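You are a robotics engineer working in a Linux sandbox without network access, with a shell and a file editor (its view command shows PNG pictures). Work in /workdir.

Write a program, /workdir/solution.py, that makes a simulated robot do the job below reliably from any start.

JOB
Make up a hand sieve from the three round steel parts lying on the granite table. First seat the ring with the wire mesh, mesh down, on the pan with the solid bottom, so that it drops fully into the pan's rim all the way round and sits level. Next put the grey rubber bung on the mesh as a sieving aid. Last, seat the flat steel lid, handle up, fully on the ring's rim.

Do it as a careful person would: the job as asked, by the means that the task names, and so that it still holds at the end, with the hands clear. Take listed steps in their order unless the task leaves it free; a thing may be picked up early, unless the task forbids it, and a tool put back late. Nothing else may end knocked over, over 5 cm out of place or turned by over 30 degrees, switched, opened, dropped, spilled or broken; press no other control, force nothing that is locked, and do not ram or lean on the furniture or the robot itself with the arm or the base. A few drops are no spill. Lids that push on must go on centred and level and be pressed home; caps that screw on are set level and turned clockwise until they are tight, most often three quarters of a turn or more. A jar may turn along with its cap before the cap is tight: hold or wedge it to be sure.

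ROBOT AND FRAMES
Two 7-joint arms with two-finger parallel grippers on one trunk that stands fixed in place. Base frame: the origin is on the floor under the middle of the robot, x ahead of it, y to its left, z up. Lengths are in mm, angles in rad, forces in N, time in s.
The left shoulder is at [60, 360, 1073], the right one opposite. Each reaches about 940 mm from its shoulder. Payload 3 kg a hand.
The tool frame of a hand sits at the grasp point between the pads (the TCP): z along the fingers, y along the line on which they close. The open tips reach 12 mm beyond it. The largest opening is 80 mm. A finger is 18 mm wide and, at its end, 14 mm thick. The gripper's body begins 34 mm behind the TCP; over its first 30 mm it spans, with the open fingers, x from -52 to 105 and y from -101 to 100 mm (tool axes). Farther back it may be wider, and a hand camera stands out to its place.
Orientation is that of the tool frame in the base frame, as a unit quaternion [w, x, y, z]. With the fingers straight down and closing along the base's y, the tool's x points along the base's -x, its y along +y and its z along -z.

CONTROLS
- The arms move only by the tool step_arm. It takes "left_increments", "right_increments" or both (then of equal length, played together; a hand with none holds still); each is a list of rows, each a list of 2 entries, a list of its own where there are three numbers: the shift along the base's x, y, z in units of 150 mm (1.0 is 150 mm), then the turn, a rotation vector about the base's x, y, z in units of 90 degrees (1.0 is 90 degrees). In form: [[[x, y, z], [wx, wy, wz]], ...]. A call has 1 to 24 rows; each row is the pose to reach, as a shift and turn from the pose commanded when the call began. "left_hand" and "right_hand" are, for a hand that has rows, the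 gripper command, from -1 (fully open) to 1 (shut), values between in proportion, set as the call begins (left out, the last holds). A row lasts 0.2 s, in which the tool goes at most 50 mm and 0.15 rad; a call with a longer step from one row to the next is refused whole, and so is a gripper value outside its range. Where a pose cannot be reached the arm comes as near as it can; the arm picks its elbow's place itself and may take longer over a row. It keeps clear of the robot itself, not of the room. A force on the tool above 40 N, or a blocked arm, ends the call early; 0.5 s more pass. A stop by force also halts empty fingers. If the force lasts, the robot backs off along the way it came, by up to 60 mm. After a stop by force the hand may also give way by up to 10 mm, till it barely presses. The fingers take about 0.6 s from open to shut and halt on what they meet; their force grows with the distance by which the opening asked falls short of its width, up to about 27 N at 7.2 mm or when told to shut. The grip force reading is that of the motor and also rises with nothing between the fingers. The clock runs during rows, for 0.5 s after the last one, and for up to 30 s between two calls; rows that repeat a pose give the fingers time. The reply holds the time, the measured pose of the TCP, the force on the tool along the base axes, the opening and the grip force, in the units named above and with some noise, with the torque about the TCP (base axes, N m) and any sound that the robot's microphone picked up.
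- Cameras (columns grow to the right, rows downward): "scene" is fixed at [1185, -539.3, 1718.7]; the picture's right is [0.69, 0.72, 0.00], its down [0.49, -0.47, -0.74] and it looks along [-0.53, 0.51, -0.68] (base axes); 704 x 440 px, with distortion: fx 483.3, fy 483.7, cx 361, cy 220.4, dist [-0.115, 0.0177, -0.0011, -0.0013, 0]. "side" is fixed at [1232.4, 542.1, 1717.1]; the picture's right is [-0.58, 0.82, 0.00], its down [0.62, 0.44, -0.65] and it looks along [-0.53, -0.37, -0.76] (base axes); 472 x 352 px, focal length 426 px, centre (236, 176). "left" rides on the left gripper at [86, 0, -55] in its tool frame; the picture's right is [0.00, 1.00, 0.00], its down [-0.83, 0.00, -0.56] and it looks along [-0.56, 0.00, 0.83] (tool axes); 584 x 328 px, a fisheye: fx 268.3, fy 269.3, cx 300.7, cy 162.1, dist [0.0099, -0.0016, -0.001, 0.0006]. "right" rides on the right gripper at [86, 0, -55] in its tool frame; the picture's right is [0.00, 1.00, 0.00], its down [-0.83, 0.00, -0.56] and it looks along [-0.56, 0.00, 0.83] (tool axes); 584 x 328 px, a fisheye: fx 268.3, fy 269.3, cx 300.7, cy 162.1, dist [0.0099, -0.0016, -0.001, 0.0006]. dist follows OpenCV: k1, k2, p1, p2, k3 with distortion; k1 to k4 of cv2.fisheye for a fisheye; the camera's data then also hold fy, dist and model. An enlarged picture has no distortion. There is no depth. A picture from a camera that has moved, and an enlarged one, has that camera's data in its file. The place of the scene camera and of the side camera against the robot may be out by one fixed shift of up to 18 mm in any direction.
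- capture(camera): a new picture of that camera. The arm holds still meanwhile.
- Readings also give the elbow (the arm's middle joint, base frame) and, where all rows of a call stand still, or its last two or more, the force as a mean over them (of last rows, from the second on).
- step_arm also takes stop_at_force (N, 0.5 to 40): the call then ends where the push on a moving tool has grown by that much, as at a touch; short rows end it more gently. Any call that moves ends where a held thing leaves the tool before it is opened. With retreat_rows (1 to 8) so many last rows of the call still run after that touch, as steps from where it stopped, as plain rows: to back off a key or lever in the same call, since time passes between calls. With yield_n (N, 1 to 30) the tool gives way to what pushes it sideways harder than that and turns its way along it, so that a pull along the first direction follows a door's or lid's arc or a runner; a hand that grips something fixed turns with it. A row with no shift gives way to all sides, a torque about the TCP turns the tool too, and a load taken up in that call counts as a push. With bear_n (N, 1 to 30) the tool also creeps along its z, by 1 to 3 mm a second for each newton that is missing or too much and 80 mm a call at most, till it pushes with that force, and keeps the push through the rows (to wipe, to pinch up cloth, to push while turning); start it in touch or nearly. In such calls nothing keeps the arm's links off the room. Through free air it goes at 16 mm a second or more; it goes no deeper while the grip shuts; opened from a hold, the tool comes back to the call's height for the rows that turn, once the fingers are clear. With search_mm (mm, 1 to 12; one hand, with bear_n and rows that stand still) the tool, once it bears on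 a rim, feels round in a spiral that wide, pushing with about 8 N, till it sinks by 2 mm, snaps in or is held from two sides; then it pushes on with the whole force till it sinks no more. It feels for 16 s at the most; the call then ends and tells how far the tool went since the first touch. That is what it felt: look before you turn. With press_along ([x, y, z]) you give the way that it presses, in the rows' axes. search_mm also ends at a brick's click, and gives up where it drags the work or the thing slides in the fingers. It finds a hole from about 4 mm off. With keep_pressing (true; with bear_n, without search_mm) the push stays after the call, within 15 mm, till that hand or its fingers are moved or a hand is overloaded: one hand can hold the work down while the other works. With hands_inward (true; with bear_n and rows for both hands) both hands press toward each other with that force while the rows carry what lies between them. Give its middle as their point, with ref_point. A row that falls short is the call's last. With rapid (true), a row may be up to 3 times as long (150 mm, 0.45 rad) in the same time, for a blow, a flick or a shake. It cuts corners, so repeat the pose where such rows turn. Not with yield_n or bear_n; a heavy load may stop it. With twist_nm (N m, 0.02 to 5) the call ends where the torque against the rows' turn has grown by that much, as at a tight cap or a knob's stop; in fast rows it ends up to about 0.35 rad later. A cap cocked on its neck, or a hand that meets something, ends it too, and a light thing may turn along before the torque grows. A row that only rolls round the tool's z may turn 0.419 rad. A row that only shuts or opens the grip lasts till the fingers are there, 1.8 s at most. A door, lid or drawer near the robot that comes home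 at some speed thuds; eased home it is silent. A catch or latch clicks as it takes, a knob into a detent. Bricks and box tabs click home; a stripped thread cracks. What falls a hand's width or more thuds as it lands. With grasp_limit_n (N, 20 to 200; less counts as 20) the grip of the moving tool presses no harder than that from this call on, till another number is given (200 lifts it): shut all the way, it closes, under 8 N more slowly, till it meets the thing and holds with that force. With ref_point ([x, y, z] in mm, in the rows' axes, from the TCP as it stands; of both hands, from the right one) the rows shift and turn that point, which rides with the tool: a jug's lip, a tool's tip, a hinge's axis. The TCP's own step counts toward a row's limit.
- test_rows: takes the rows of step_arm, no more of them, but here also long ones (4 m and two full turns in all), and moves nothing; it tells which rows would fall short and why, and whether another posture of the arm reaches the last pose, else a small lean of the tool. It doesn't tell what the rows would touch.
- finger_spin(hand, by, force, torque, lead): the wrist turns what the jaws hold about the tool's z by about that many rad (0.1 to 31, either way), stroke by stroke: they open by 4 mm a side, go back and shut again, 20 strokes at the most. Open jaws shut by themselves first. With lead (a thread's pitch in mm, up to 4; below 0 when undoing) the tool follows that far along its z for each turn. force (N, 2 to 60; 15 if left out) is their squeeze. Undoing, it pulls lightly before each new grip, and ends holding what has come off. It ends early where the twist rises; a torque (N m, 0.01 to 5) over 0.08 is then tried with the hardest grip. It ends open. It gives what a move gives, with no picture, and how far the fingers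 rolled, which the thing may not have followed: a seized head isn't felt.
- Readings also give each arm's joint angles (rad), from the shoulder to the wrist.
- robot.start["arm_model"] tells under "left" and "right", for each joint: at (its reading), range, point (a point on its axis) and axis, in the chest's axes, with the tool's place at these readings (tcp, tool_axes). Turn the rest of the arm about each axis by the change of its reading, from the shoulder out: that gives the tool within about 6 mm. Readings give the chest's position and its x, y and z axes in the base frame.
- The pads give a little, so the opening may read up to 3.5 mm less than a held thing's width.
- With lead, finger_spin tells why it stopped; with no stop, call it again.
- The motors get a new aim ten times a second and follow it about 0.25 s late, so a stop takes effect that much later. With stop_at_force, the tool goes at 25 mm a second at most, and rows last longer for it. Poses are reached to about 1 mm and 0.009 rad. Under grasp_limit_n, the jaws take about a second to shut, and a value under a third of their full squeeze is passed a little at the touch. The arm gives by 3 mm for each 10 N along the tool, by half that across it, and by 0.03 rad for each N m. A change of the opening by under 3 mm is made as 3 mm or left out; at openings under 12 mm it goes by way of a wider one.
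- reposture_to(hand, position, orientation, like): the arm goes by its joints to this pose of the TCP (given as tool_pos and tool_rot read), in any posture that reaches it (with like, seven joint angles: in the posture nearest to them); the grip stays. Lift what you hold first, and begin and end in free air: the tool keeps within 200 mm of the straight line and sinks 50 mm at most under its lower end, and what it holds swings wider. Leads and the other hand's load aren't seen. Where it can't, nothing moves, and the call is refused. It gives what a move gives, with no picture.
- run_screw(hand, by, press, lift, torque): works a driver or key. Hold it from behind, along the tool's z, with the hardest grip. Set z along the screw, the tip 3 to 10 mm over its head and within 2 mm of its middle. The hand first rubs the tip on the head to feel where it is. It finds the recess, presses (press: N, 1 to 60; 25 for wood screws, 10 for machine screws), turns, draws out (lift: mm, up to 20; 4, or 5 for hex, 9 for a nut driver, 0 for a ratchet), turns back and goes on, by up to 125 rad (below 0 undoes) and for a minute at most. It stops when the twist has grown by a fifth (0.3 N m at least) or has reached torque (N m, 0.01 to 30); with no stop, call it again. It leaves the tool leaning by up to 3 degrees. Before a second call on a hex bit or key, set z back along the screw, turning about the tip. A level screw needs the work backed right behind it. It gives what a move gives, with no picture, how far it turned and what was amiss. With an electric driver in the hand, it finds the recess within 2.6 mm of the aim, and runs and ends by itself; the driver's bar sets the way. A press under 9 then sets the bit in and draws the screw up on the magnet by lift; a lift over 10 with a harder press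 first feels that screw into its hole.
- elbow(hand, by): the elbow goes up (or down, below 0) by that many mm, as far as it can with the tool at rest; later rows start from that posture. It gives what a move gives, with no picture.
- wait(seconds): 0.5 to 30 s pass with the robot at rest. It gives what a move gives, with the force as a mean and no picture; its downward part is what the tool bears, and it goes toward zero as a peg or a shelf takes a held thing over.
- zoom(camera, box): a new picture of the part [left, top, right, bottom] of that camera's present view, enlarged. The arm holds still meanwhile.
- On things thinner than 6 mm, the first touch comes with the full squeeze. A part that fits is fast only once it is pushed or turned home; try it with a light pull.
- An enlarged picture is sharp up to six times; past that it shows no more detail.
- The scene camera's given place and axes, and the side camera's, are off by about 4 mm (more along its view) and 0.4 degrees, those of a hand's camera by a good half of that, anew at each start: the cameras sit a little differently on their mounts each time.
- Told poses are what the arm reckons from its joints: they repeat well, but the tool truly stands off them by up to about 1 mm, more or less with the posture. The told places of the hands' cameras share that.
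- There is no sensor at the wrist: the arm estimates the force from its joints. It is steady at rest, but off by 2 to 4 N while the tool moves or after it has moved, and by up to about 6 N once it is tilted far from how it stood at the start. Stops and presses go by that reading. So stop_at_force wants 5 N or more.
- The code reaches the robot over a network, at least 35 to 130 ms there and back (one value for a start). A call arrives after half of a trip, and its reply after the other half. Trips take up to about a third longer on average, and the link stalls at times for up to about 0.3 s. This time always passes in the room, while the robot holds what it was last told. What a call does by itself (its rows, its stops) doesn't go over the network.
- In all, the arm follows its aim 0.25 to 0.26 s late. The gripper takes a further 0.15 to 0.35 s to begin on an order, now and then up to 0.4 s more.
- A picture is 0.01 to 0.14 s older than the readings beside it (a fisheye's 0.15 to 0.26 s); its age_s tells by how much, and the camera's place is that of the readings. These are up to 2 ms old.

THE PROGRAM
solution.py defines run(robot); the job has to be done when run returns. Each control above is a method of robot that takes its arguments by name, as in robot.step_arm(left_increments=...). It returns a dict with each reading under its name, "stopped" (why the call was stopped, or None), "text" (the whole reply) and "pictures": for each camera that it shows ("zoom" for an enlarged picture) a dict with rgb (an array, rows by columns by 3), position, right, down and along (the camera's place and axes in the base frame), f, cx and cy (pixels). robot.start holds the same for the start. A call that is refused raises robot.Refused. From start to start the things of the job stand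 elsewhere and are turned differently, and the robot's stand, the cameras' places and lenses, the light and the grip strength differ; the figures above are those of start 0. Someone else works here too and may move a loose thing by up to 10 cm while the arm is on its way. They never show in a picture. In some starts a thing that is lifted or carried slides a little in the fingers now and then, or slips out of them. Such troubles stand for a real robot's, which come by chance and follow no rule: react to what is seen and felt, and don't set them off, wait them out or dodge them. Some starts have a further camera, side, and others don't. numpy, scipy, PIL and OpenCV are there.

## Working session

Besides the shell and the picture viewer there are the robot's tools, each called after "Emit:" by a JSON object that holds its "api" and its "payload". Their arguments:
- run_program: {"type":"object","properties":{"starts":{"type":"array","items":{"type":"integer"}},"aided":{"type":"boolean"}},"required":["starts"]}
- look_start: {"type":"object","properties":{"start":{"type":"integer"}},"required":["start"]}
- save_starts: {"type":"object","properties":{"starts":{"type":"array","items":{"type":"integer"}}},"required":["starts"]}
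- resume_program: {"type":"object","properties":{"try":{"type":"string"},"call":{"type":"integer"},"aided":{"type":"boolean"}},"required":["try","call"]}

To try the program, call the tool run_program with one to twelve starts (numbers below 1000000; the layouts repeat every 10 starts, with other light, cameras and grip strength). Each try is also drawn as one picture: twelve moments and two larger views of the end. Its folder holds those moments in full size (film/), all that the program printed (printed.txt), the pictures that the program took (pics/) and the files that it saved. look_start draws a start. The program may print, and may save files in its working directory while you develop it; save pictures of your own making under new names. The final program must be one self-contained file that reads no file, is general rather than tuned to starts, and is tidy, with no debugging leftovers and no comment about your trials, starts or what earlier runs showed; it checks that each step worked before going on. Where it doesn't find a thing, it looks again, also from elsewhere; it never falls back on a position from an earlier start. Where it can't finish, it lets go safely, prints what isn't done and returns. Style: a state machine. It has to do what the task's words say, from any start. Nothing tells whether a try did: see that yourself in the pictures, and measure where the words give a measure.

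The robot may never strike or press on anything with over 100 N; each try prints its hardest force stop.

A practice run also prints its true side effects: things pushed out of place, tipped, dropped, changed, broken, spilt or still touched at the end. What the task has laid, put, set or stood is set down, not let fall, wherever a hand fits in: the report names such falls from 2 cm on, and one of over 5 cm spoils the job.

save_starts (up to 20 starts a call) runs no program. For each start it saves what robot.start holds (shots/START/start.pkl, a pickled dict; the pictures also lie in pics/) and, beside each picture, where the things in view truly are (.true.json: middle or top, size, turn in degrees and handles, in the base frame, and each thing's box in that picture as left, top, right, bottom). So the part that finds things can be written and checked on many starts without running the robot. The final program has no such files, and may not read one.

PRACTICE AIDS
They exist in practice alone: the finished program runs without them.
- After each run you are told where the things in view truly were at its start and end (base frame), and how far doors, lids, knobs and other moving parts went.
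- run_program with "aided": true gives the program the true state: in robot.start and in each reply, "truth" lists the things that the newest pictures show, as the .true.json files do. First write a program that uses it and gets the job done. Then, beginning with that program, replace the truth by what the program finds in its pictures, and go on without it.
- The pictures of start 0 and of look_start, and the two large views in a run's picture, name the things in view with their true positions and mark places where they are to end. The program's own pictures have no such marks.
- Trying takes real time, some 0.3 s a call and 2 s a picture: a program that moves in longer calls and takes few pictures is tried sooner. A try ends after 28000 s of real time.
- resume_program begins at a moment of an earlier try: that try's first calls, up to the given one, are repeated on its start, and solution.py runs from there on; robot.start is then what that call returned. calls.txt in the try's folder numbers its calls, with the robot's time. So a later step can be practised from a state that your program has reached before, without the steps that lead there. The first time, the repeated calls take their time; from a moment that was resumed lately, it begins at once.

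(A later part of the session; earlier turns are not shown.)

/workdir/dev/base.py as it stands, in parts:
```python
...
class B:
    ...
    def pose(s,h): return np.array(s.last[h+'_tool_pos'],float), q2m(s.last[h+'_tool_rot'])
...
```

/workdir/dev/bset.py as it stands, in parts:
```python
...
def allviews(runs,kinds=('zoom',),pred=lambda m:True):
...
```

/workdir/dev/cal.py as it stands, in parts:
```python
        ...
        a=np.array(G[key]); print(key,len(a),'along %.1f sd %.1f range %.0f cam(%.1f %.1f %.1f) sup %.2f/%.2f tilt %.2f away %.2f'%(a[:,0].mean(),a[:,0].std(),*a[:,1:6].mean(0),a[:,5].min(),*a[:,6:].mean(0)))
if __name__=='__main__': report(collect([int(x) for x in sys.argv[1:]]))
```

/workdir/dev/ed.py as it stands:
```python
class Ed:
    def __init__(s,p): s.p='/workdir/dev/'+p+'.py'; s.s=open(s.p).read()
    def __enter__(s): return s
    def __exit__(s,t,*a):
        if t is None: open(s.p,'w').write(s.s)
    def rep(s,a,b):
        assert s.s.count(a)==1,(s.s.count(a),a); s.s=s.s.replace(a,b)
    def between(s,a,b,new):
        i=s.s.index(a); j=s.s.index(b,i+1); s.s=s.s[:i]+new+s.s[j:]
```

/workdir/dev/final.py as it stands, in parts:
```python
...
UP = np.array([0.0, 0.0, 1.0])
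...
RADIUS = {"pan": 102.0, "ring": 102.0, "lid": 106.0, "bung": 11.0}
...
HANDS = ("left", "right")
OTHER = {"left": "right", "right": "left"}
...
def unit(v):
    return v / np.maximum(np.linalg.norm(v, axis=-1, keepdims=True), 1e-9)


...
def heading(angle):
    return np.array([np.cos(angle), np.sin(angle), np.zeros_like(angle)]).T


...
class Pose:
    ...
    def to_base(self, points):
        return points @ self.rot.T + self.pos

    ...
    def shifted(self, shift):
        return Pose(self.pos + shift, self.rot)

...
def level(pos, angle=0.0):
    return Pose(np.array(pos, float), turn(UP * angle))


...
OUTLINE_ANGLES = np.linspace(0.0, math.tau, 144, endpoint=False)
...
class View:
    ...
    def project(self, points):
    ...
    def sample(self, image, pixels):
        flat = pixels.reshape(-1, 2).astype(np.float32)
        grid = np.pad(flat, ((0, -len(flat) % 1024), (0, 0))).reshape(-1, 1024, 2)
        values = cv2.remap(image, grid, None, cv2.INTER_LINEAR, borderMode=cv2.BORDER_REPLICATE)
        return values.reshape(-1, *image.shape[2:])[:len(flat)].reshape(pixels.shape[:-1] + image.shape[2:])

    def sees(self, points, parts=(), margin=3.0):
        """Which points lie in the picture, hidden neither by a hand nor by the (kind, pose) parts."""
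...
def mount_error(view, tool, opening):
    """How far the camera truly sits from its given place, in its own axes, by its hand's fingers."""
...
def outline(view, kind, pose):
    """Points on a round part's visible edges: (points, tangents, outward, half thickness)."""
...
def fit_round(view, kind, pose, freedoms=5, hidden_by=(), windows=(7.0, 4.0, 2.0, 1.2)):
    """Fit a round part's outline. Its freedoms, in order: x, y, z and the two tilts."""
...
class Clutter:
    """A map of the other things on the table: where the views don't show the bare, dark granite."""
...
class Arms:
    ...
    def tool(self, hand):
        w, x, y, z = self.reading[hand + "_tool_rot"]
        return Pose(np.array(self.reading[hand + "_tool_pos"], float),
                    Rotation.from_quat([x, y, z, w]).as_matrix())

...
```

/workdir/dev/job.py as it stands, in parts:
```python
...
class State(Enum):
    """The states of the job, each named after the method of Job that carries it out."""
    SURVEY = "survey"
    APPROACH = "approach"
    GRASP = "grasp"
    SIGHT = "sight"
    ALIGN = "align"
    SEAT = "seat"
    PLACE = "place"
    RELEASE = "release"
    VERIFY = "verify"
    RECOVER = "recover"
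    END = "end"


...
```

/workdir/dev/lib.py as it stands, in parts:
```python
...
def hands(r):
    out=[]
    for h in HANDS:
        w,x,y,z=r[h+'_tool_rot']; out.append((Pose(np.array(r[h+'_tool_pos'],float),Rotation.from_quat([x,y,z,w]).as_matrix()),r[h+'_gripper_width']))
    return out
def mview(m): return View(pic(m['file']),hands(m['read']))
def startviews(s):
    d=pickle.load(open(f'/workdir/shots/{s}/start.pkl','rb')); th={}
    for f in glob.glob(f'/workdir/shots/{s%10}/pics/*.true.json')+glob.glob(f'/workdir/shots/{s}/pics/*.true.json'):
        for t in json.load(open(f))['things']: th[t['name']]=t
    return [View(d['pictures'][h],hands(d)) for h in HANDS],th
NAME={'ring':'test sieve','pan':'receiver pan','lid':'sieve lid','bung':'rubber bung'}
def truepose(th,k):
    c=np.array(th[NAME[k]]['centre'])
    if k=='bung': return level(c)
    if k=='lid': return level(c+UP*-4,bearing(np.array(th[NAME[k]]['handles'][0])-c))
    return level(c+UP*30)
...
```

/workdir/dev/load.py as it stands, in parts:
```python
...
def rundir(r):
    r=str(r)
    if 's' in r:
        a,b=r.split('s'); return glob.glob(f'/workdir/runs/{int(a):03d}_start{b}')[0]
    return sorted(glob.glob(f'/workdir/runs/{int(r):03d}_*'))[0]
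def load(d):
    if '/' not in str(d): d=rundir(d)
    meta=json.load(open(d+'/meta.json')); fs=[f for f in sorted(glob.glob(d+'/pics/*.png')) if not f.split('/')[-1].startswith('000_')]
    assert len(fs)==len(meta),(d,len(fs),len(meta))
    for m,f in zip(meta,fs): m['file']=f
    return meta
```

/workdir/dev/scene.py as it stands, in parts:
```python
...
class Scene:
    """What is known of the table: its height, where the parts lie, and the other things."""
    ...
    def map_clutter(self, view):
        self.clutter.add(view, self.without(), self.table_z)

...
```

View /workdir/v/a.png

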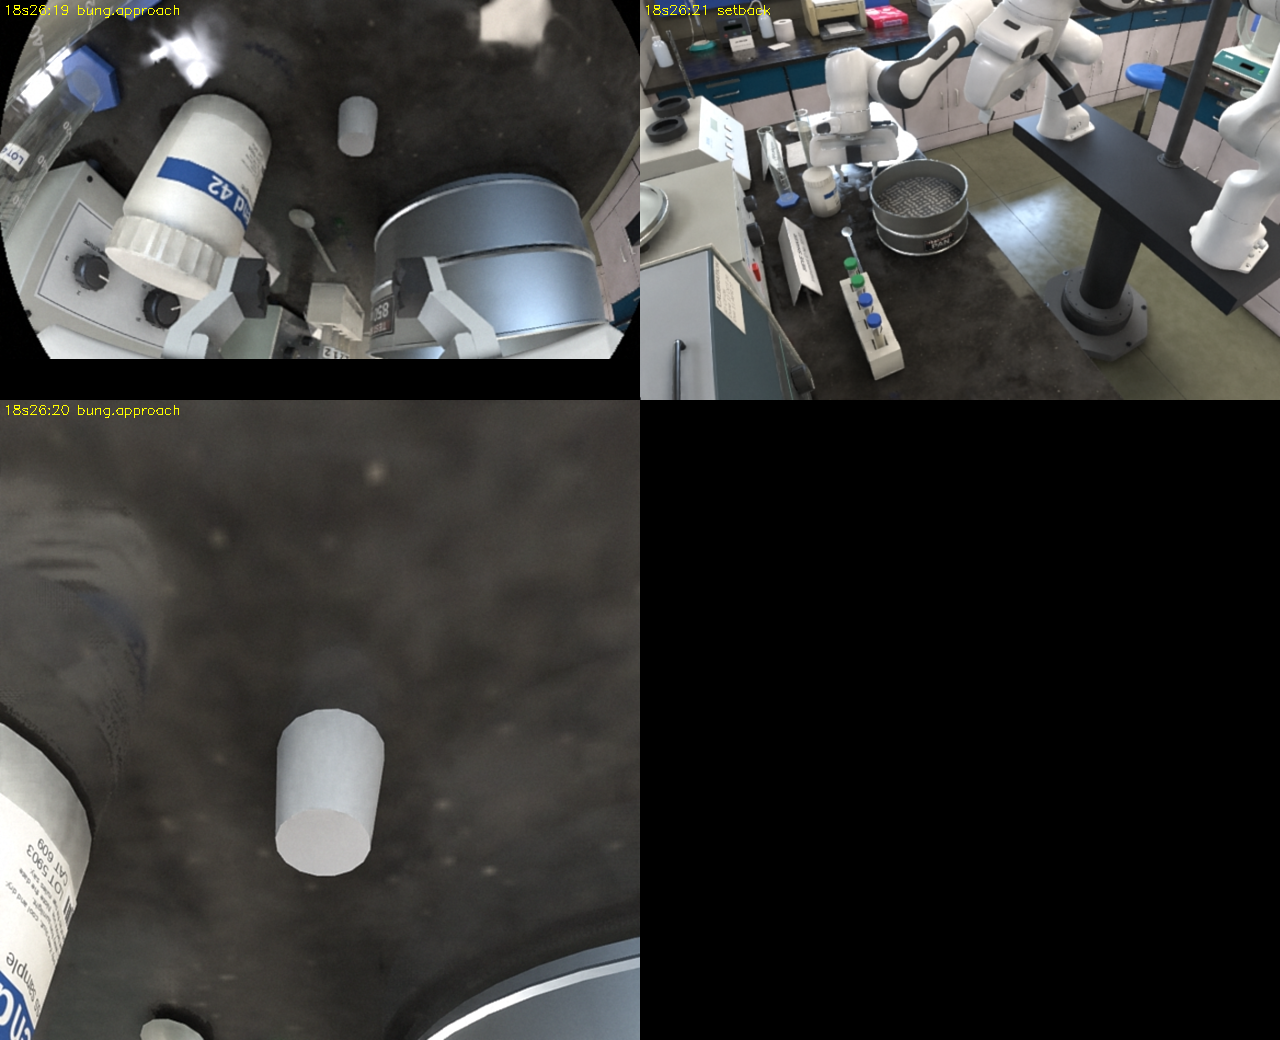

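```bash
cd /workdir && cat > dev/cm.py <<'E'
# clutter map replay: cm.py run upto_pic
from bset import *
def replay(r,upto):
    d=rundir(r); n=int(d.split('/')[-1][:3]); sc=Scene(); sc.heights=[870.]; th={}
    M=load(d); dl={}
    for i,m in enumerate(M[:upto+1]):
        th.update(m['truth'])
        if m['kind']!='capture' or m['cam'] not in HANDS: continue
        v=mview(m); h=HANDS.index(m['cam'])
        if m['cam'] not in dl: dl[m['cam']]=mount_error(v,*v.hands[h])[0]
        v.camera=v.camera.shifted(v.camera.rot@dl[m['cam']])
        if m['tag'].endswith(('survey','approach')):
            t2=dict(th); t2.update(M[min(i+1,len(M)-1)]['truth']) if i==0 else None
            sc.parts={k:truepose(t2,k) for k in NAME if NAME[k] in t2}; sc.map_clutter(v)
    return sc
def show(sc):
    c=sc.clutter; im=np.zeros(c.SHAPE+(3,),np.uint8)
    im[...,1]=np.clip(c.bare*25,0,160); im[...,2]=np.clip(c.covered*50,0,255); im[...,0]=(c.room<0)*255
    im=cv2.resize(im,None,fx=3,fy=3,interpolation=cv2.INTER_NEAREST)
    f=lambda p:(int((p[1]-c.CORNER[1])/4*3+1),int((p[0]-c.CORNER[0])/4*3+1))
    for k,p in sc.parts.items(): cv2.circle(im,f(p.pos),int(RADIUS[k]*.75),(255,255,255),1)
    return im,f
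if __name__=='__main__':
    ims=[]
    for a in sys.argv[1:]:
        r,u=a.split(':'); sc=replay(r,int(u)); im,f=show(sc); cv2.circle(im,f((938,-120)),25,(0,255,255),1); cv2.circle(im,f((935,-240)),12,(0,255,255),1); ims.append(im[100:560])
    cv2.imwrite('/workdir/v/a.png',np.vstack(ims))
E
cd dev && python3 cm.py 18s26:19 16s16:9
```

```text
(no output)
```

View /workdir/v/a.png

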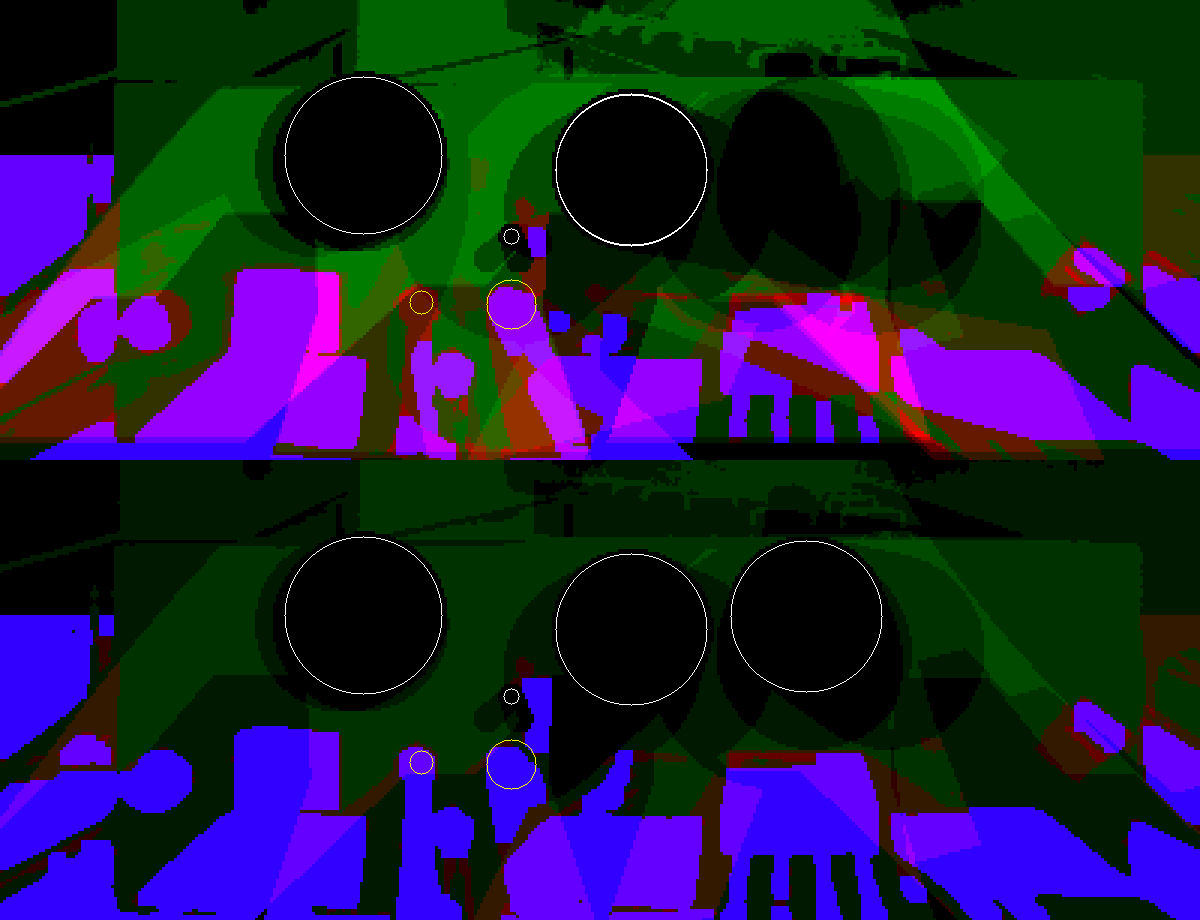

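```bash
cd /workdir/dev && python3 - <<'E'
from ed import Ed
with Ed('vision') as e:
    e.between("        value = view.sample(cv2.blur(view.rgb.max(axis=2)","        taken = cv2.morphologyEx",
'''        colour = view.sample(cv2.blur(view.rgb, (3, 3)), view.project(cells)) + 20.0
        ratio = colour / np.median(colour[seen & beside], axis=0)
        granite = (ratio.max(axis=2) < 1.55) & (ratio.max(axis=2) < 1.3 * ratio.min(axis=2))
        # The parts stand in the front row: nearer than they are, the views show only the floor.
        self.covered |= seen & (cells[..., 0] > min(pose.pos[0] for _, pose in parts))
        self.bare |= seen & granite
        taken = (self.covered & ~self.bare).astype(np.uint8)
''')
    e.rep("np.zeros(self.SHAPE), np.zeros(self.SHAPE)","np.zeros(self.SHAPE, bool), np.zeros(self.SHAPE, bool)")
E
cat > cm2.py <<'E'
from cm import *
ims=[]
for d in sys.argv[1:]:
    M=load(d); u=[i for i,m in enumerate(M) if m['tag']=='bung.approach' and m['kind']=='capture'][0]
    sc=replay(d,u); im,f=show(sc); im[im[...,0]>0]=(255,255,255); im[...,1]=np.maximum(im[...,1],(im[...,1]>0)*90)
    s=int(d.split('s')[1])%10
    for fn in glob.glob(f'/workdir/shots/{s}/pics/*.true.json'):
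        for t in json.load(open(fn))['things']:
            if t['name']=='screw cap': j=np.array(t['centre'])
    for o,r in (((0,0,0),34),((-3,-120,0),27),((82,-75,0),27)): cv2.circle(im,f(j+o),int(r*.75),(0,0,255),2)
    cv2.rectangle(im,f(j+(7-28,380-95,0)),f(j+(7+28,380+95,0)),(0,0,255),2)
    cv2.putText(im,d,(110,140),0,1,(0,255,255),2)
    ims.append(cv2.resize(im[100:520,100:1100],None,fx=.5,fy=.5,interpolation=cv2.INTER_AREA))
while len(ims)%3: ims.append(ims[0]*0)
cv2.imwrite('/workdir/v/a.png',np.vstack([np.hstack(ims[i:i+3]) for i in range(0,len(ims),3)]))
E
python3 cm2.py 16s10 16s11 16s12 16s13 16s14 16s15 16s16 16s17 15s8 15s9 18s26 18s27 18s24 18s22 18s29
```

```text
(no output)
```

View /workdir/v/a.png

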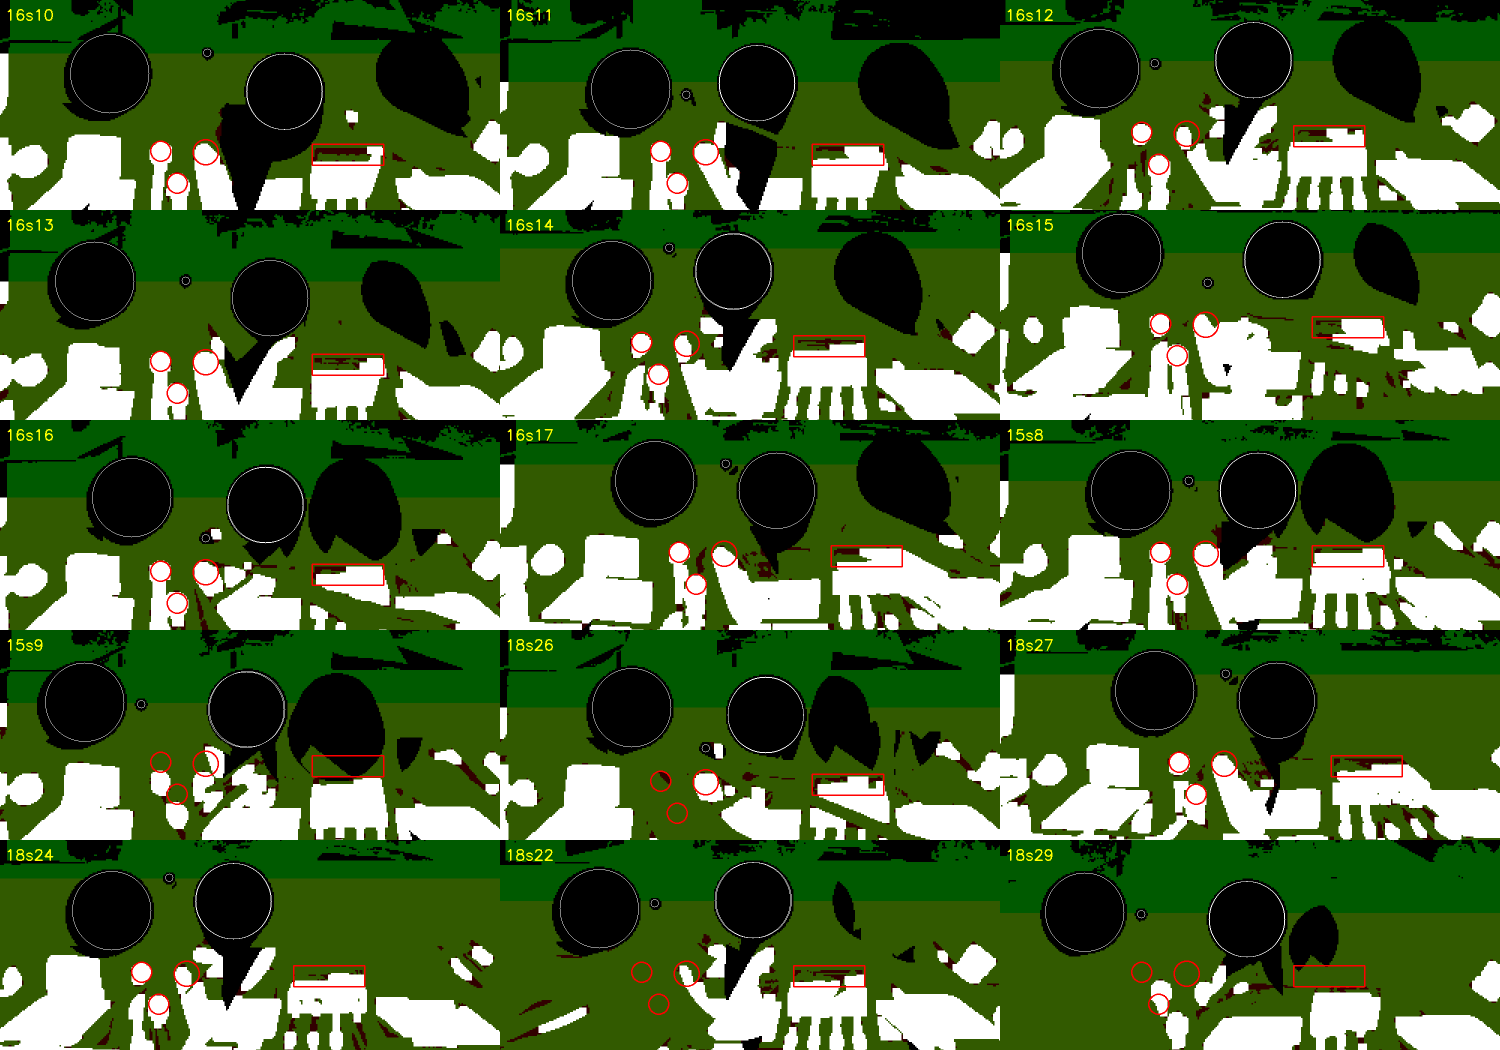

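```bash
cd /workdir/dev && cat > cm3.py <<'E'
from cm import *
ims=[]
oa=Clutter.add
def add(self,view,parts,z):
    c=Clutter(); oa(c,view,parts,z); oa(self,view,parts,z)
    im=np.zeros(c.SHAPE+(3,),np.uint8)
    cells = c.CELL * np.mgrid[:c.SHAPE[0], :c.SHAPE[1], :1][..., 0].transpose(1, 2, 0)+c.CORNER+UP*z
    seen=view.sees(cells,parts,margin=6.); col=view.sample(view.rgb,view.project(cells))[...,::-1]*seen[...,None]
    im[c.bare]=(0,120,0); im[c.covered&~c.bare]=255
    ims.append(np.vstack([col.astype(np.uint8)[20:180],im[20:180]]))
Clutter.add=add
for a in sys.argv[1:]:
    r,u=a.split(':'); replay(r,int(u))
while len(ims)%4: ims.append(ims[0]*0)
cv2.imwrite('/workdir/v/a.png',np.vstack([np.hstack(ims[i:i+4]) for i in range(0,len(ims),4)]))
E
python3 cm3.py 18s26:19 15s9:12
```

```text
(no output)
```

View /workdir/v/a.png

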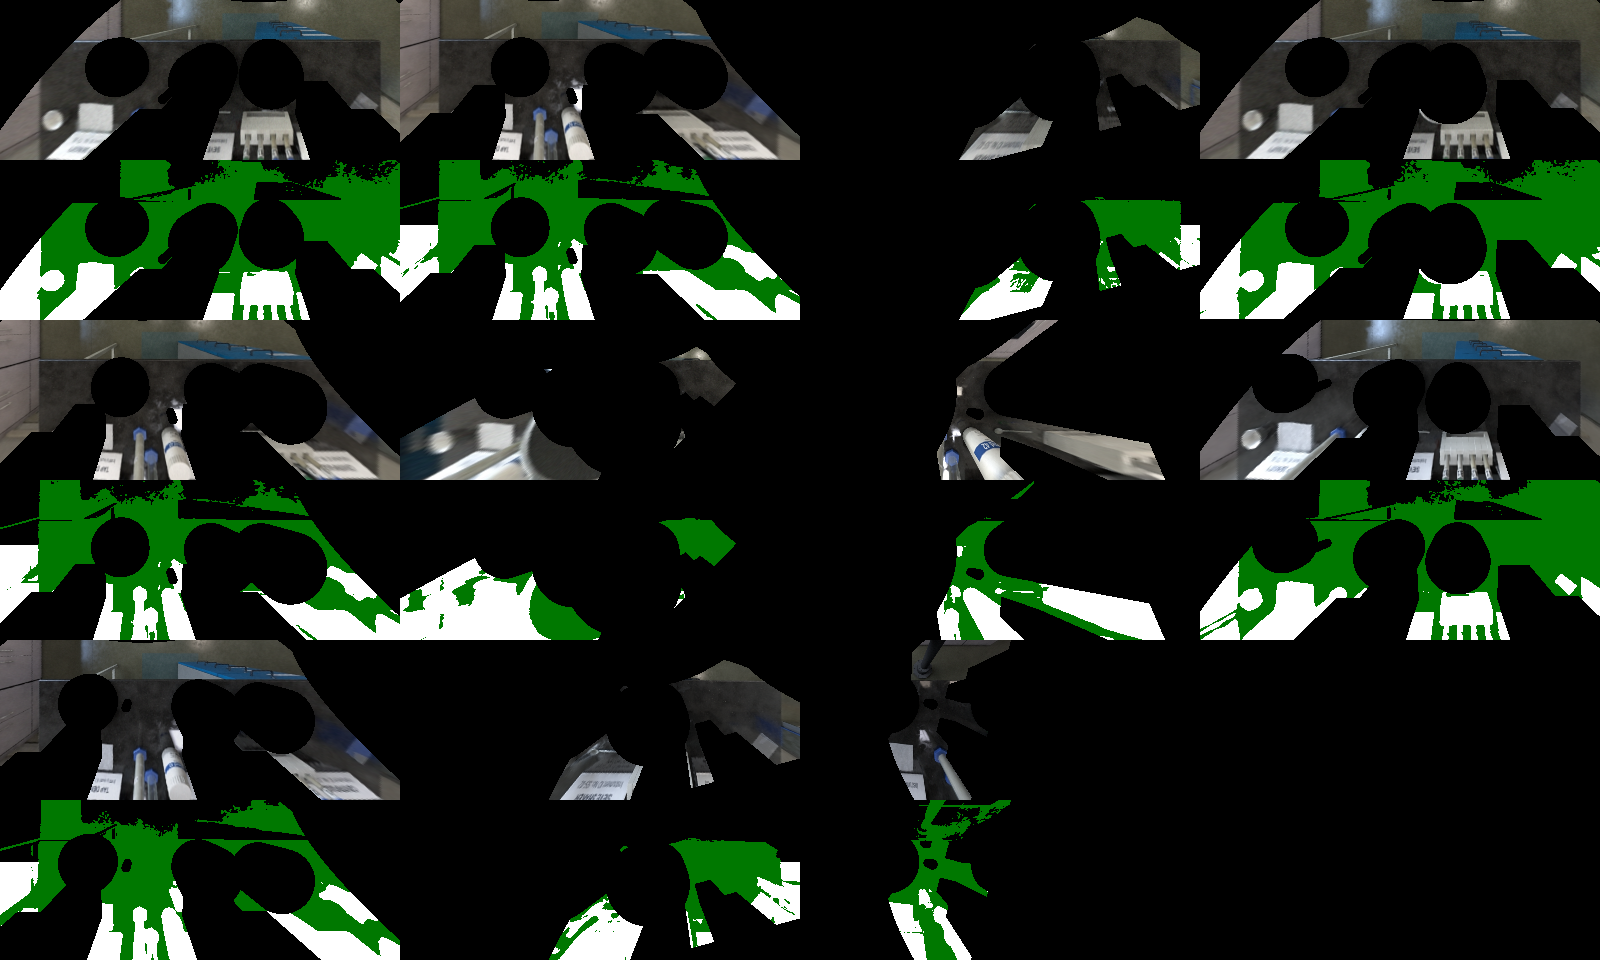

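```bash
cd /workdir/dev && python3 - <<'E'
from ed import Ed
with Ed('vision') as e:
    e.between("        seen = view.sees(cells, parts, margin=6.0)","        taken = cv2.morphologyEx",
'''        colour = view.sample(cv2.blur(view.rgb, (3, 3)), view.project(cells))
        steep = unit(view.camera.pos - cells)[..., 2] > 0.55
        glare = cv2.dilate((colour.min(axis=2) > 245.0).astype(np.uint8), np.ones((3, 3))) > 0
        seen = view.sees(cells, parts, margin=6.0) & steep & ~glare
        beside = np.min([np.linalg.norm((cells - pose.pos)[..., :2], axis=-1) - RADIUS[kind]
                         for kind, pose in parts], axis=0) < 60.0
        if np.count_nonzero(seen & beside) < 300:
            return
        ratio = (colour + 20.0) / (np.median(colour[seen & beside], axis=0) + 20.0)
        granite = ratio.max(axis=2) < np.minimum(1.55, 1.3 * ratio.min(axis=2))
        # The parts stand in the front row: nearer than they are, the views show only the floor.
        self.covered += seen & ~granite & (cells[..., 0] > min(pose.pos[0] for _, pose in parts))
        self.bare += seen & granite
        taken = (self.covered > self.bare).astype(np.uint8)
''')
    e.rep("np.zeros(self.SHAPE, bool), np.zeros(self.SHAPE, bool)","np.zeros(self.SHAPE), np.zeros(self.SHAPE)")
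E
python3 cm2.py 16s10 16s11 16s12 16s13 16s14 16s15 16s16 16s17 15s8 15s9 18s26 18s27 18s24 18s22 18s29
```

```text
(no output)
```

View /workdir/v/a.png

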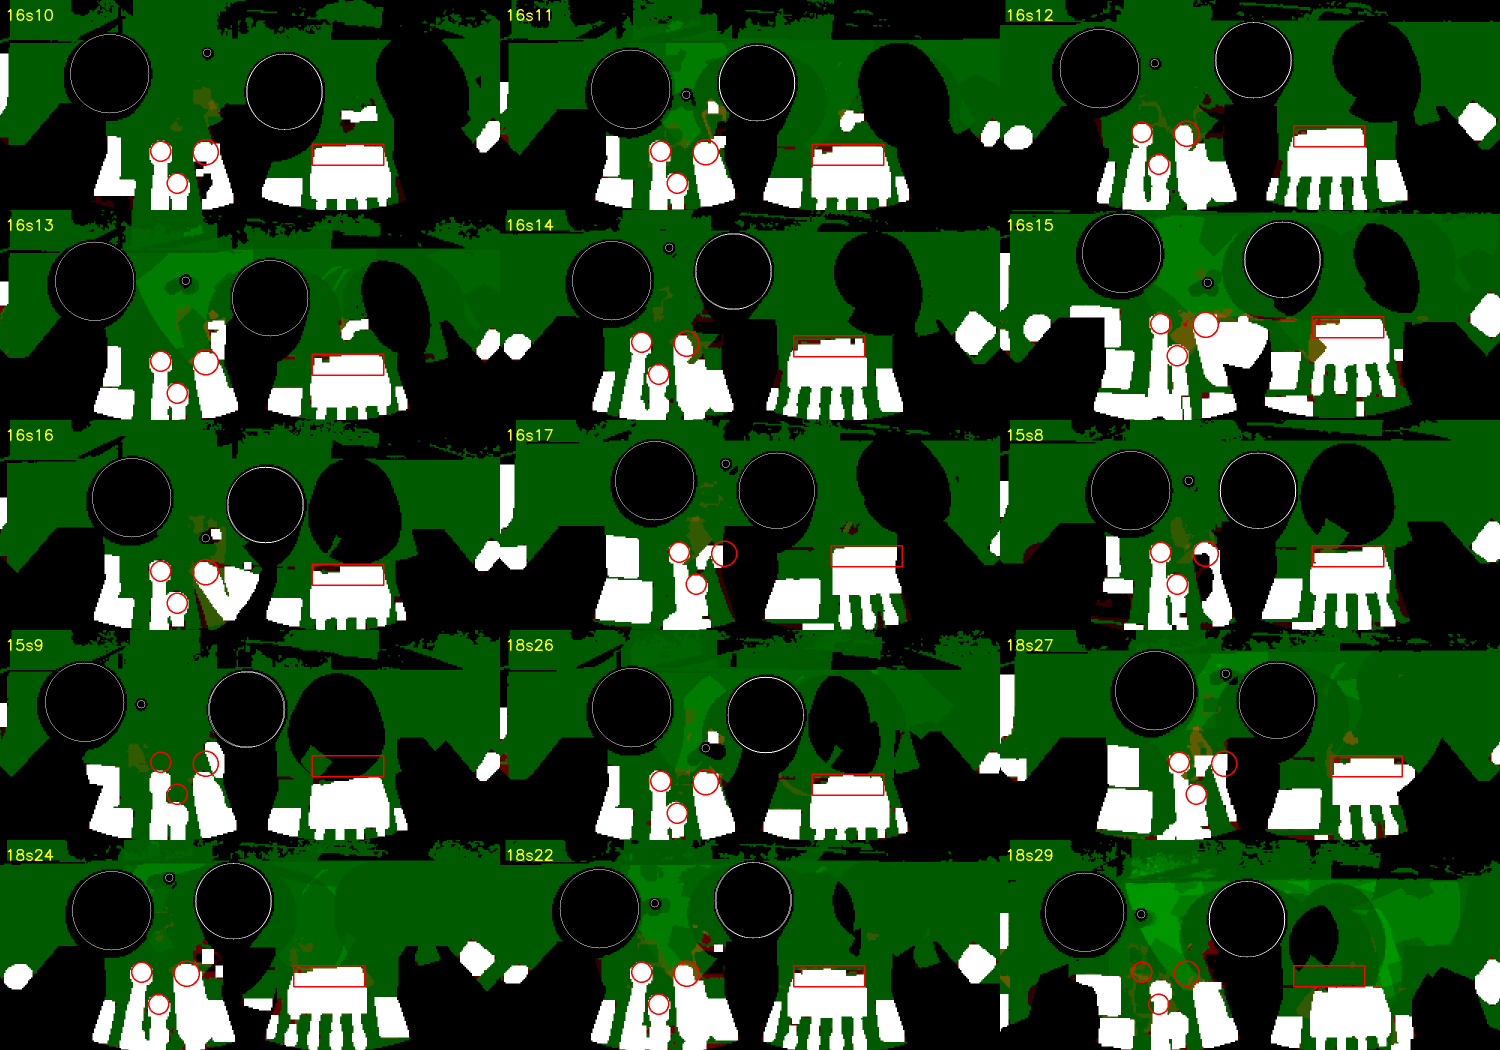

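```bash
cd /workdir/dev && python3 - <<'E'
from ed import Ed
with Ed('vision') as e:
    e.rep("        taken = cv2.morphologyEx(taken, cv2.MORPH_OPEN, np.ones((5, 5)))\n",
"        taken = cv2.morphologyEx(taken, cv2.MORPH_OPEN, self.SMALLEST)\n")
    e.rep("    CORNER, SHAPE = np.array([400.0, -800.0, 0.0]), (200, 400)\n","    CORNER, SHAPE = np.array([400.0, -800.0, 0.0]), (200, 400)\n    SMALLEST = cv2.getStructuringElement(cv2.MORPH_ELLIPSE, (9, 9))\n")
E
python3 cm2.py 16s10 16s11 16s12 16s13 16s14 16s15 16s16 16s17 15s8 12s6 18s26 18s27 15s7 13s1 13s3
```

```text
(no output)
```

View /workdir/v/a.png

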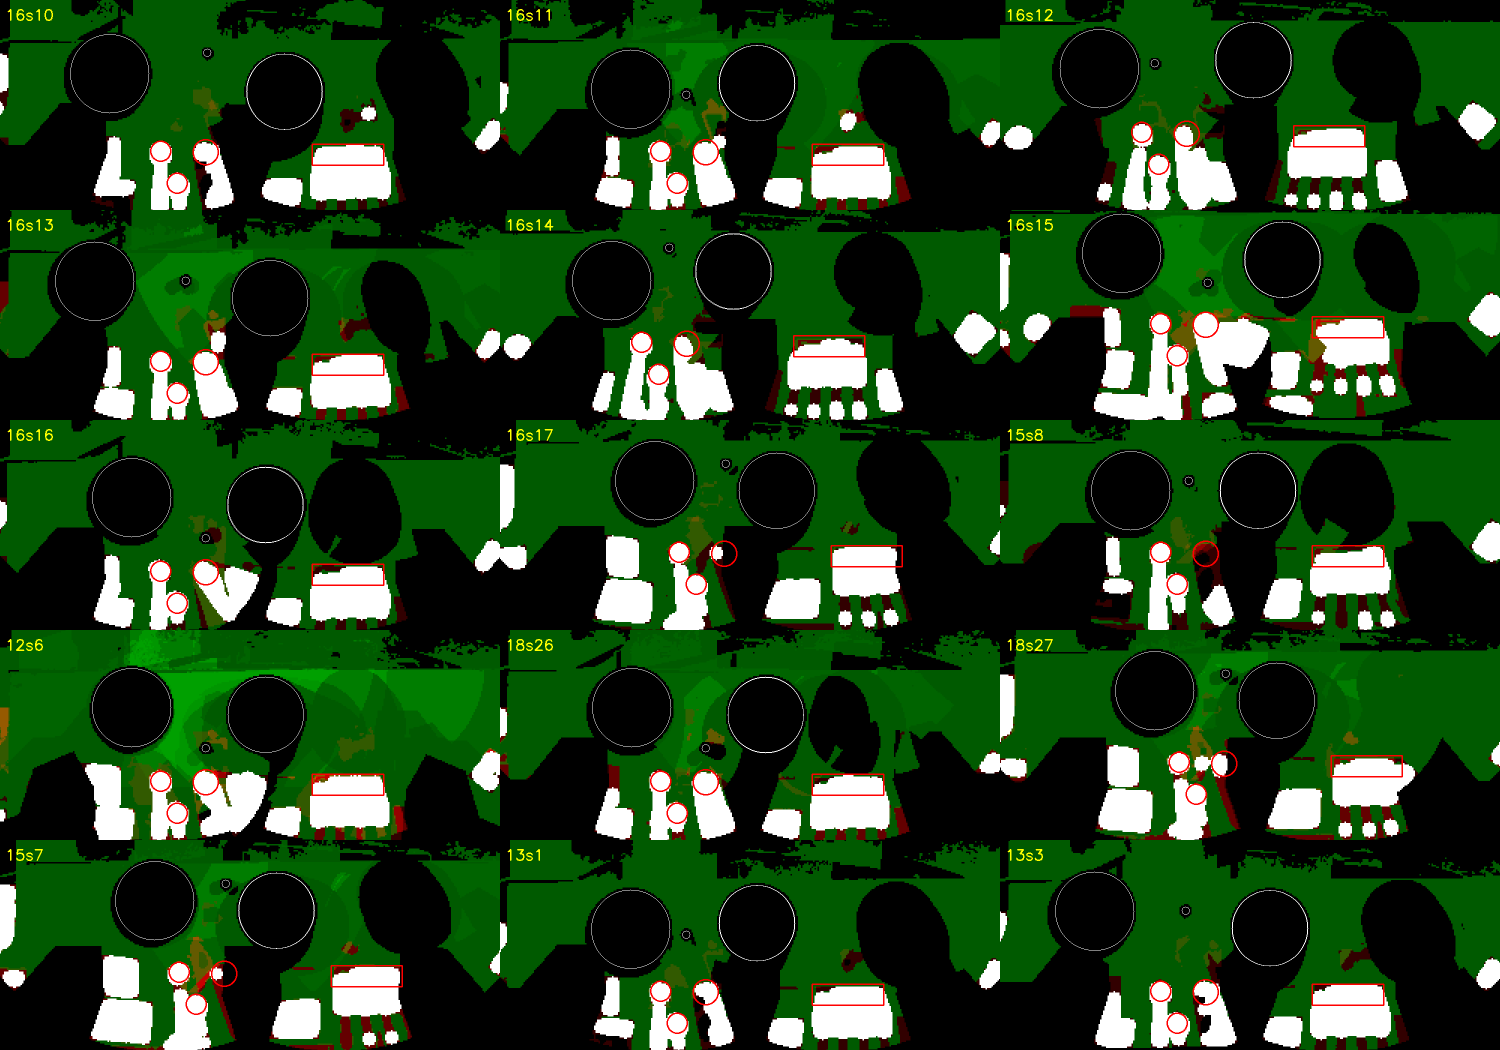

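```bash
cd /workdir/dev && python3 - <<'E'
from ed import Ed
with Ed('vision') as e:
    e.between("        steep = unit(view.camera","        beside = np.min",
'''        seen = view.sees(cells, parts, margin=6.0) & (unit(view.camera.pos - cells)[..., 2] > 0.55)
''')
    e.between("        # The parts stand in the front row","        self.bare +=",
'''        # The parts stand in the front row: nearer than they are, the views show only the floor.
        behind = cells[..., 0] > min(pose.pos[0] for _, pose in parts)
        # Pure white counts for little, since it may be a lamp's reflection in the granite.
        self.covered += (seen & behind & ~granite) * np.where(colour.min(axis=2) > 240.0, 0.2, 1.0)
''')
E
python3 cm2.py 16s10 16s11 16s12 16s13 16s14 16s15 16s16 16s17 15s8 12s6 18s26 18s27 15s7 13s1 13s3
```

```text
(no output)
```

View /workdir/v/a.png

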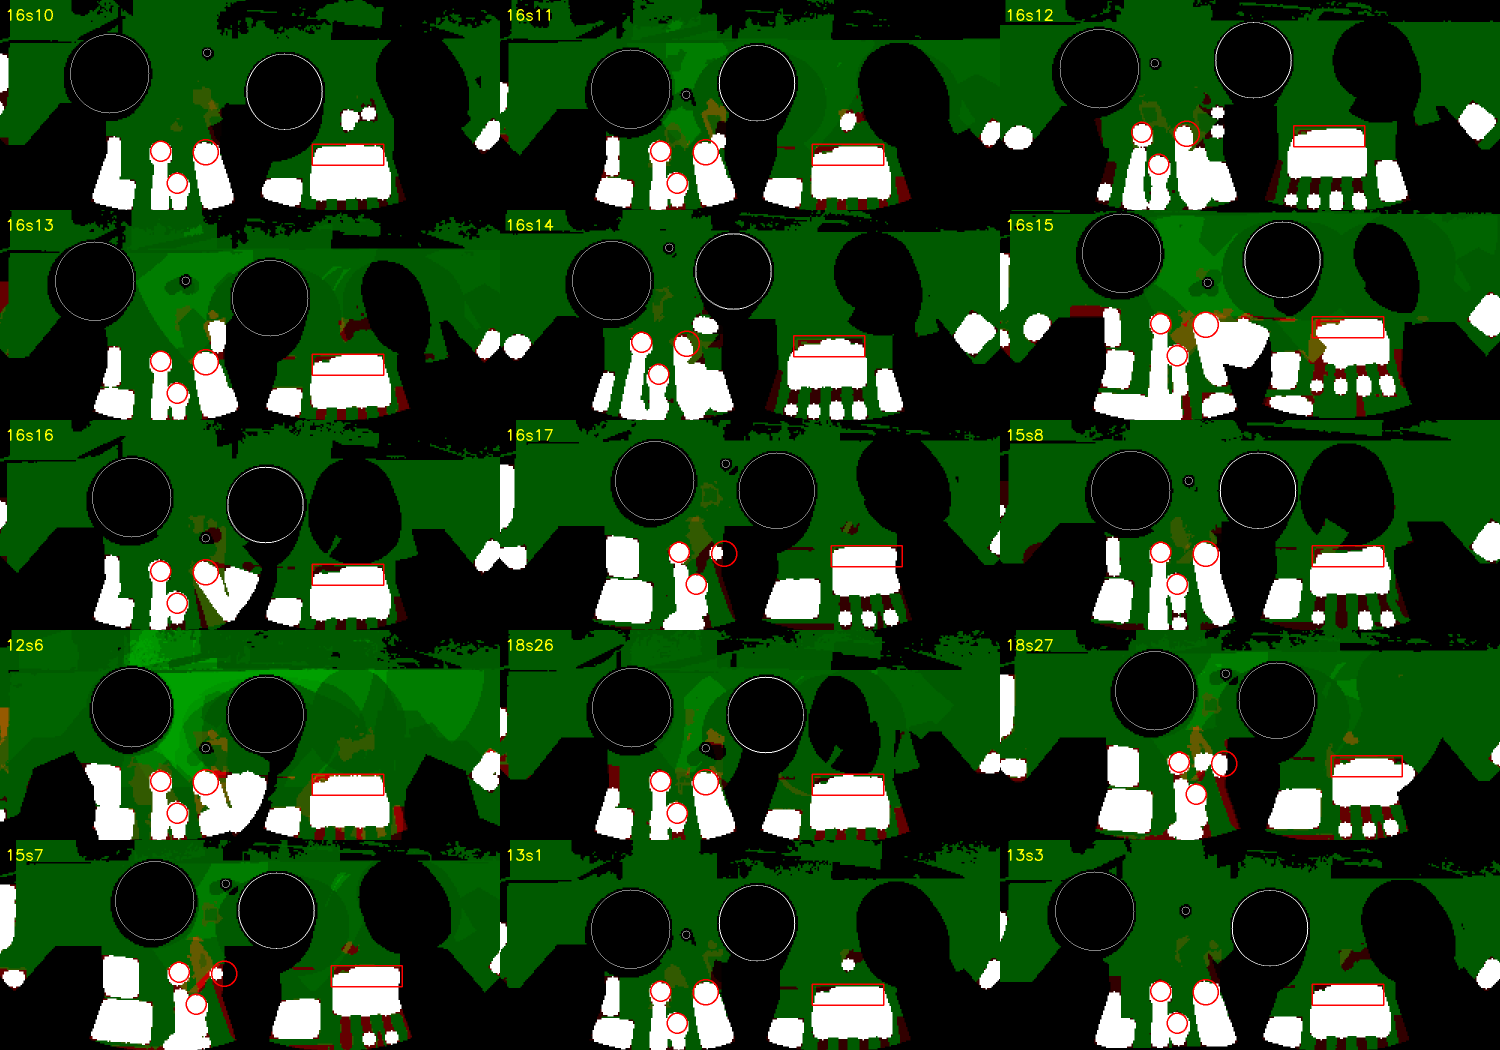

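```bash
cd /workdir/dev && cat > t12.py <<'E'
from bset import *
def tp(t,k):
    c=np.array(t[NAME[k]]['centre']); return level(c+UP*(-4 if k=='lid' else 30))
last={}
for d,i,m,v in allviews([12,13,15,16,18],pred=lambda m:m['tag'].endswith('align')):
    k=m['tag'].split('.')[0]; last[d,k,tuple(np.round(np.array(m['read'][OTHER[m['cam']]+'_tool_rot']),1))]=(i,m,v)
for (d,k,_),(i,m,v) in sorted(last.items(),key=lambda x:x[0][1]):
    p=tp(m['truth'],k); pts,t,o,h=outline(v,k,p); s=v.sees(pts,margin=2.)
    J=np.column_stack([o,np.cross(pts-p.pos,o)@p.rot[:,:2]/100])[s]; C=np.linalg.inv(J.T@J)
    tool=v.hands[1-HANDS.index(m['cam'])][0]; top=p.to_base(RADIUS[k]*heading(OUTLINE_ANGLES)); st=v.sees(top,margin=2.)
    f=fit_round(v,k,p.shifted(UP*0)); 
    print(k,d[:3]+d[9:],i,'vis %.2f'%st.mean(),'resultant %.2f'%np.linalg.norm(heading(OUTLINE_ANGLES)[st].mean(0)),'sd',np.sqrt(np.diag(C)).round(2),'grip',(tool.pos-p.pos)[:2].round(),'%.2f'%f.support)
E
python3 t12.py | awk '$1=="lid" || NR%3==0'
```

```text
lid 0124 19 vis 0.79 resultant 0.24 sd [0.25 0.4  0.38 0.32 0.29] grip [ -0. -69.] 1.00
lid 0124 26 vis 0.80 resultant 0.24 sd [0.24 0.38 0.4  0.31 0.33] grip [ 18. -67.] 1.00
lid 0126 77 vis 0.83 resultant 0.19 sd [0.24 0.37 0.38 0.32 0.26] grip [-33. -61.] 0.93
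lid 0126 110 vis 0.88 resultant 0.14 sd [0.24 0.36 0.38 0.3  0.25] grip [-17. -68.] 0.92
lid 0126 141 vis 0.78 resultant 0.26 sd [0.24 0.39 0.41 0.38 0.28] grip [-49. -50.] 0.95
lid 0130 45 vis 0.78 resultant 0.25 sd [0.25 0.37 0.44 0.3  0.32] grip [-60. -30.] 0.91
lid 0131 31 vis 0.77 resultant 0.27 sd [0.25 0.4  0.4  0.36 0.29] grip [-17. -66.] 0.99
lid 0132 32 vis 0.77 resultant 0.27 sd [0.25 0.4  0.41 0.37 0.29] grip [-19. -66.] 1.00
lid 0133 21 vis 0.64 resultant 0.45 sd [0.31 0.43 0.66 0.59 0.44] grip [-35. -59.] 0.95
lid 0135 21 vis 0.84 resultant 0.18 sd [0.24 0.37 0.4  0.33 0.27] grip [ 19. -64.] 0.94
lid 0150 28 vis 0.75 resultant 0.30 sd [0.25 0.37 0.47 0.38 0.35] grip [-60. -36.] 0.95
lid 0157 32 vis 0.78 resultant 0.26 sd [0.25 0.4  0.4  0.37 0.29] grip [-17. -67.] 1.00
lid 0158 26 vis 0.78 resultant 0.26 sd [0.24 0.38 0.4  0.37 0.3 ] grip [-16. -68.] 1.00
lid 0159 22 vis 0.78 resultant 0.26 sd [0.25 0.39 0.4  0.37 0.29] grip [-17. -68.] 0.98
lid 01610 22 vis 0.79 resultant 0.24 sd [0.25 0.38 0.39 0.27 0.27] grip [-60. -35.] 0.80
lid 01610 23 vis 0.74 resultant 0.31 sd [0.25 0.38 0.46 0.36 0.34] grip [-60. -35.] 0.96
lid 01611 32 vis 0.77 resultant 0.27 sd [0.25 0.37 0.4  0.39 0.31] grip [-16. -68.] 0.96
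lid 01612 23 vis 0.78 resultant 0.26 sd [0.25 0.39 0.41 0.37 0.3 ] grip [-18. -67.] 1.00
lid 01613 27 vis 0.66 resultant 0.42 sd [0.28 0.41 0.56 0.57 0.39] grip [-32. -62.] 1.00
lid 01614 26 vis 0.84 resultant 0.18 sd [0.24 0.38 0.4  0.33 0.27] grip [-36. -60.] 0.99
lid 01615 32 vis 0.81 resultant 0.23 sd [0.23 0.35 0.39 0.28 0.35] grip [ 37. -60.] 0.98
lid 01616 26 vis 0.83 resultant 0.19 sd [0.24 0.37 0.4  0.33 0.26] grip [-36. -61.] 0.92
lid 01617 24 vis 0.78 resultant 0.26 sd [0.25 0.39 0.4  0.37 0.29] grip [-17. -68.] 1.00
lid 01822 30 vis 0.78 resultant 0.26 sd [0.25 0.39 0.41 0.37 0.3 ] grip [-17. -69.] 0.82
lid 01824 31 vis 0.25 resultant 0.90 sd [ 7.97 60.86 81.48  9.39 22.48] grip [ 1. 69.] 0.00
lid 01824 33 vis 0.22 resultant 0.93 sd [ 11.43  93.73 109.35  12.47  32.12] grip [ 0. 69.] 0.00
lid 01824 41 vis 0.75 resultant 0.30 sd [0.24 0.38 0.41 0.34 0.3 ] grip [-59. -36.] 0.97
lid 01824 42 vis 0.73 resultant 0.33 sd [0.25 0.38 0.45 0.41 0.33] grip [-59. -36.] 0.97
lid 01826 48 vis 0.84 resultant 0.18 sd [0.24 0.37 0.37 0.31 0.25] grip [-35. -58.] 0.98
lid 01826 50 vis 0.85 resultant 0.17 sd [0.23 0.36 0.4  0.32 0.27] grip [-36. -59.] 0.98
lid 01827 31 vis 0.78 resultant 0.26 sd [0.25 0.39 0.41 0.37 0.29] grip [-18. -67.] 0.99
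lid 01829 36 vis 0.78 resultant 0.26 sd [0.25 0.39 0.4  0.37 0.29] grip [-17. -67.] 0.94
ring 0124 7 vis 0.88 resultant 0.14 sd [0.19 0.28 0.36 0.28 0.28] grip [32. 92.] 1.00
ring 0130 31 vis 0.85 resultant 0.16 sd [0.19 0.28 0.36 0.3  0.27] grip [ -4. 100.] 0.96
ring 0133 8 vis 0.85 resultant 0.17 sd [0.19 0.28 0.36 0.31 0.27] grip [-8. 99.] 0.95
ring 0150 14 vis 0.82 resultant 0.21 sd [0.19 0.27 0.36 0.32 0.28] grip [-23.  95.] 0.96
ring 0159 8 vis 0.85 resultant 0.17 sd [0.19 0.27 0.36 0.3  0.27] grip [ 2. 99.] 0.98
ring 01612 9 vis 0.90 resultant 0.11 sd [0.19 0.28 0.36 0.28 0.27] grip [38. 92.] 0.95
ring 01615 14 vis 0.87 resultant 0.15 sd [0.19 0.29 0.36 0.28 0.28] grip [37. 91.] 0.97
ring 01822 16 vis 0.90 resultant 0.11 sd [0.19 0.28 0.36 0.27 0.27] grip [57. 82.] 0.98
ring 01827 17 vis 0.90 resultant 0.11 sd [0.19 0.28 0.36 0.28 0.27] grip [49. 84.] 0.95
```

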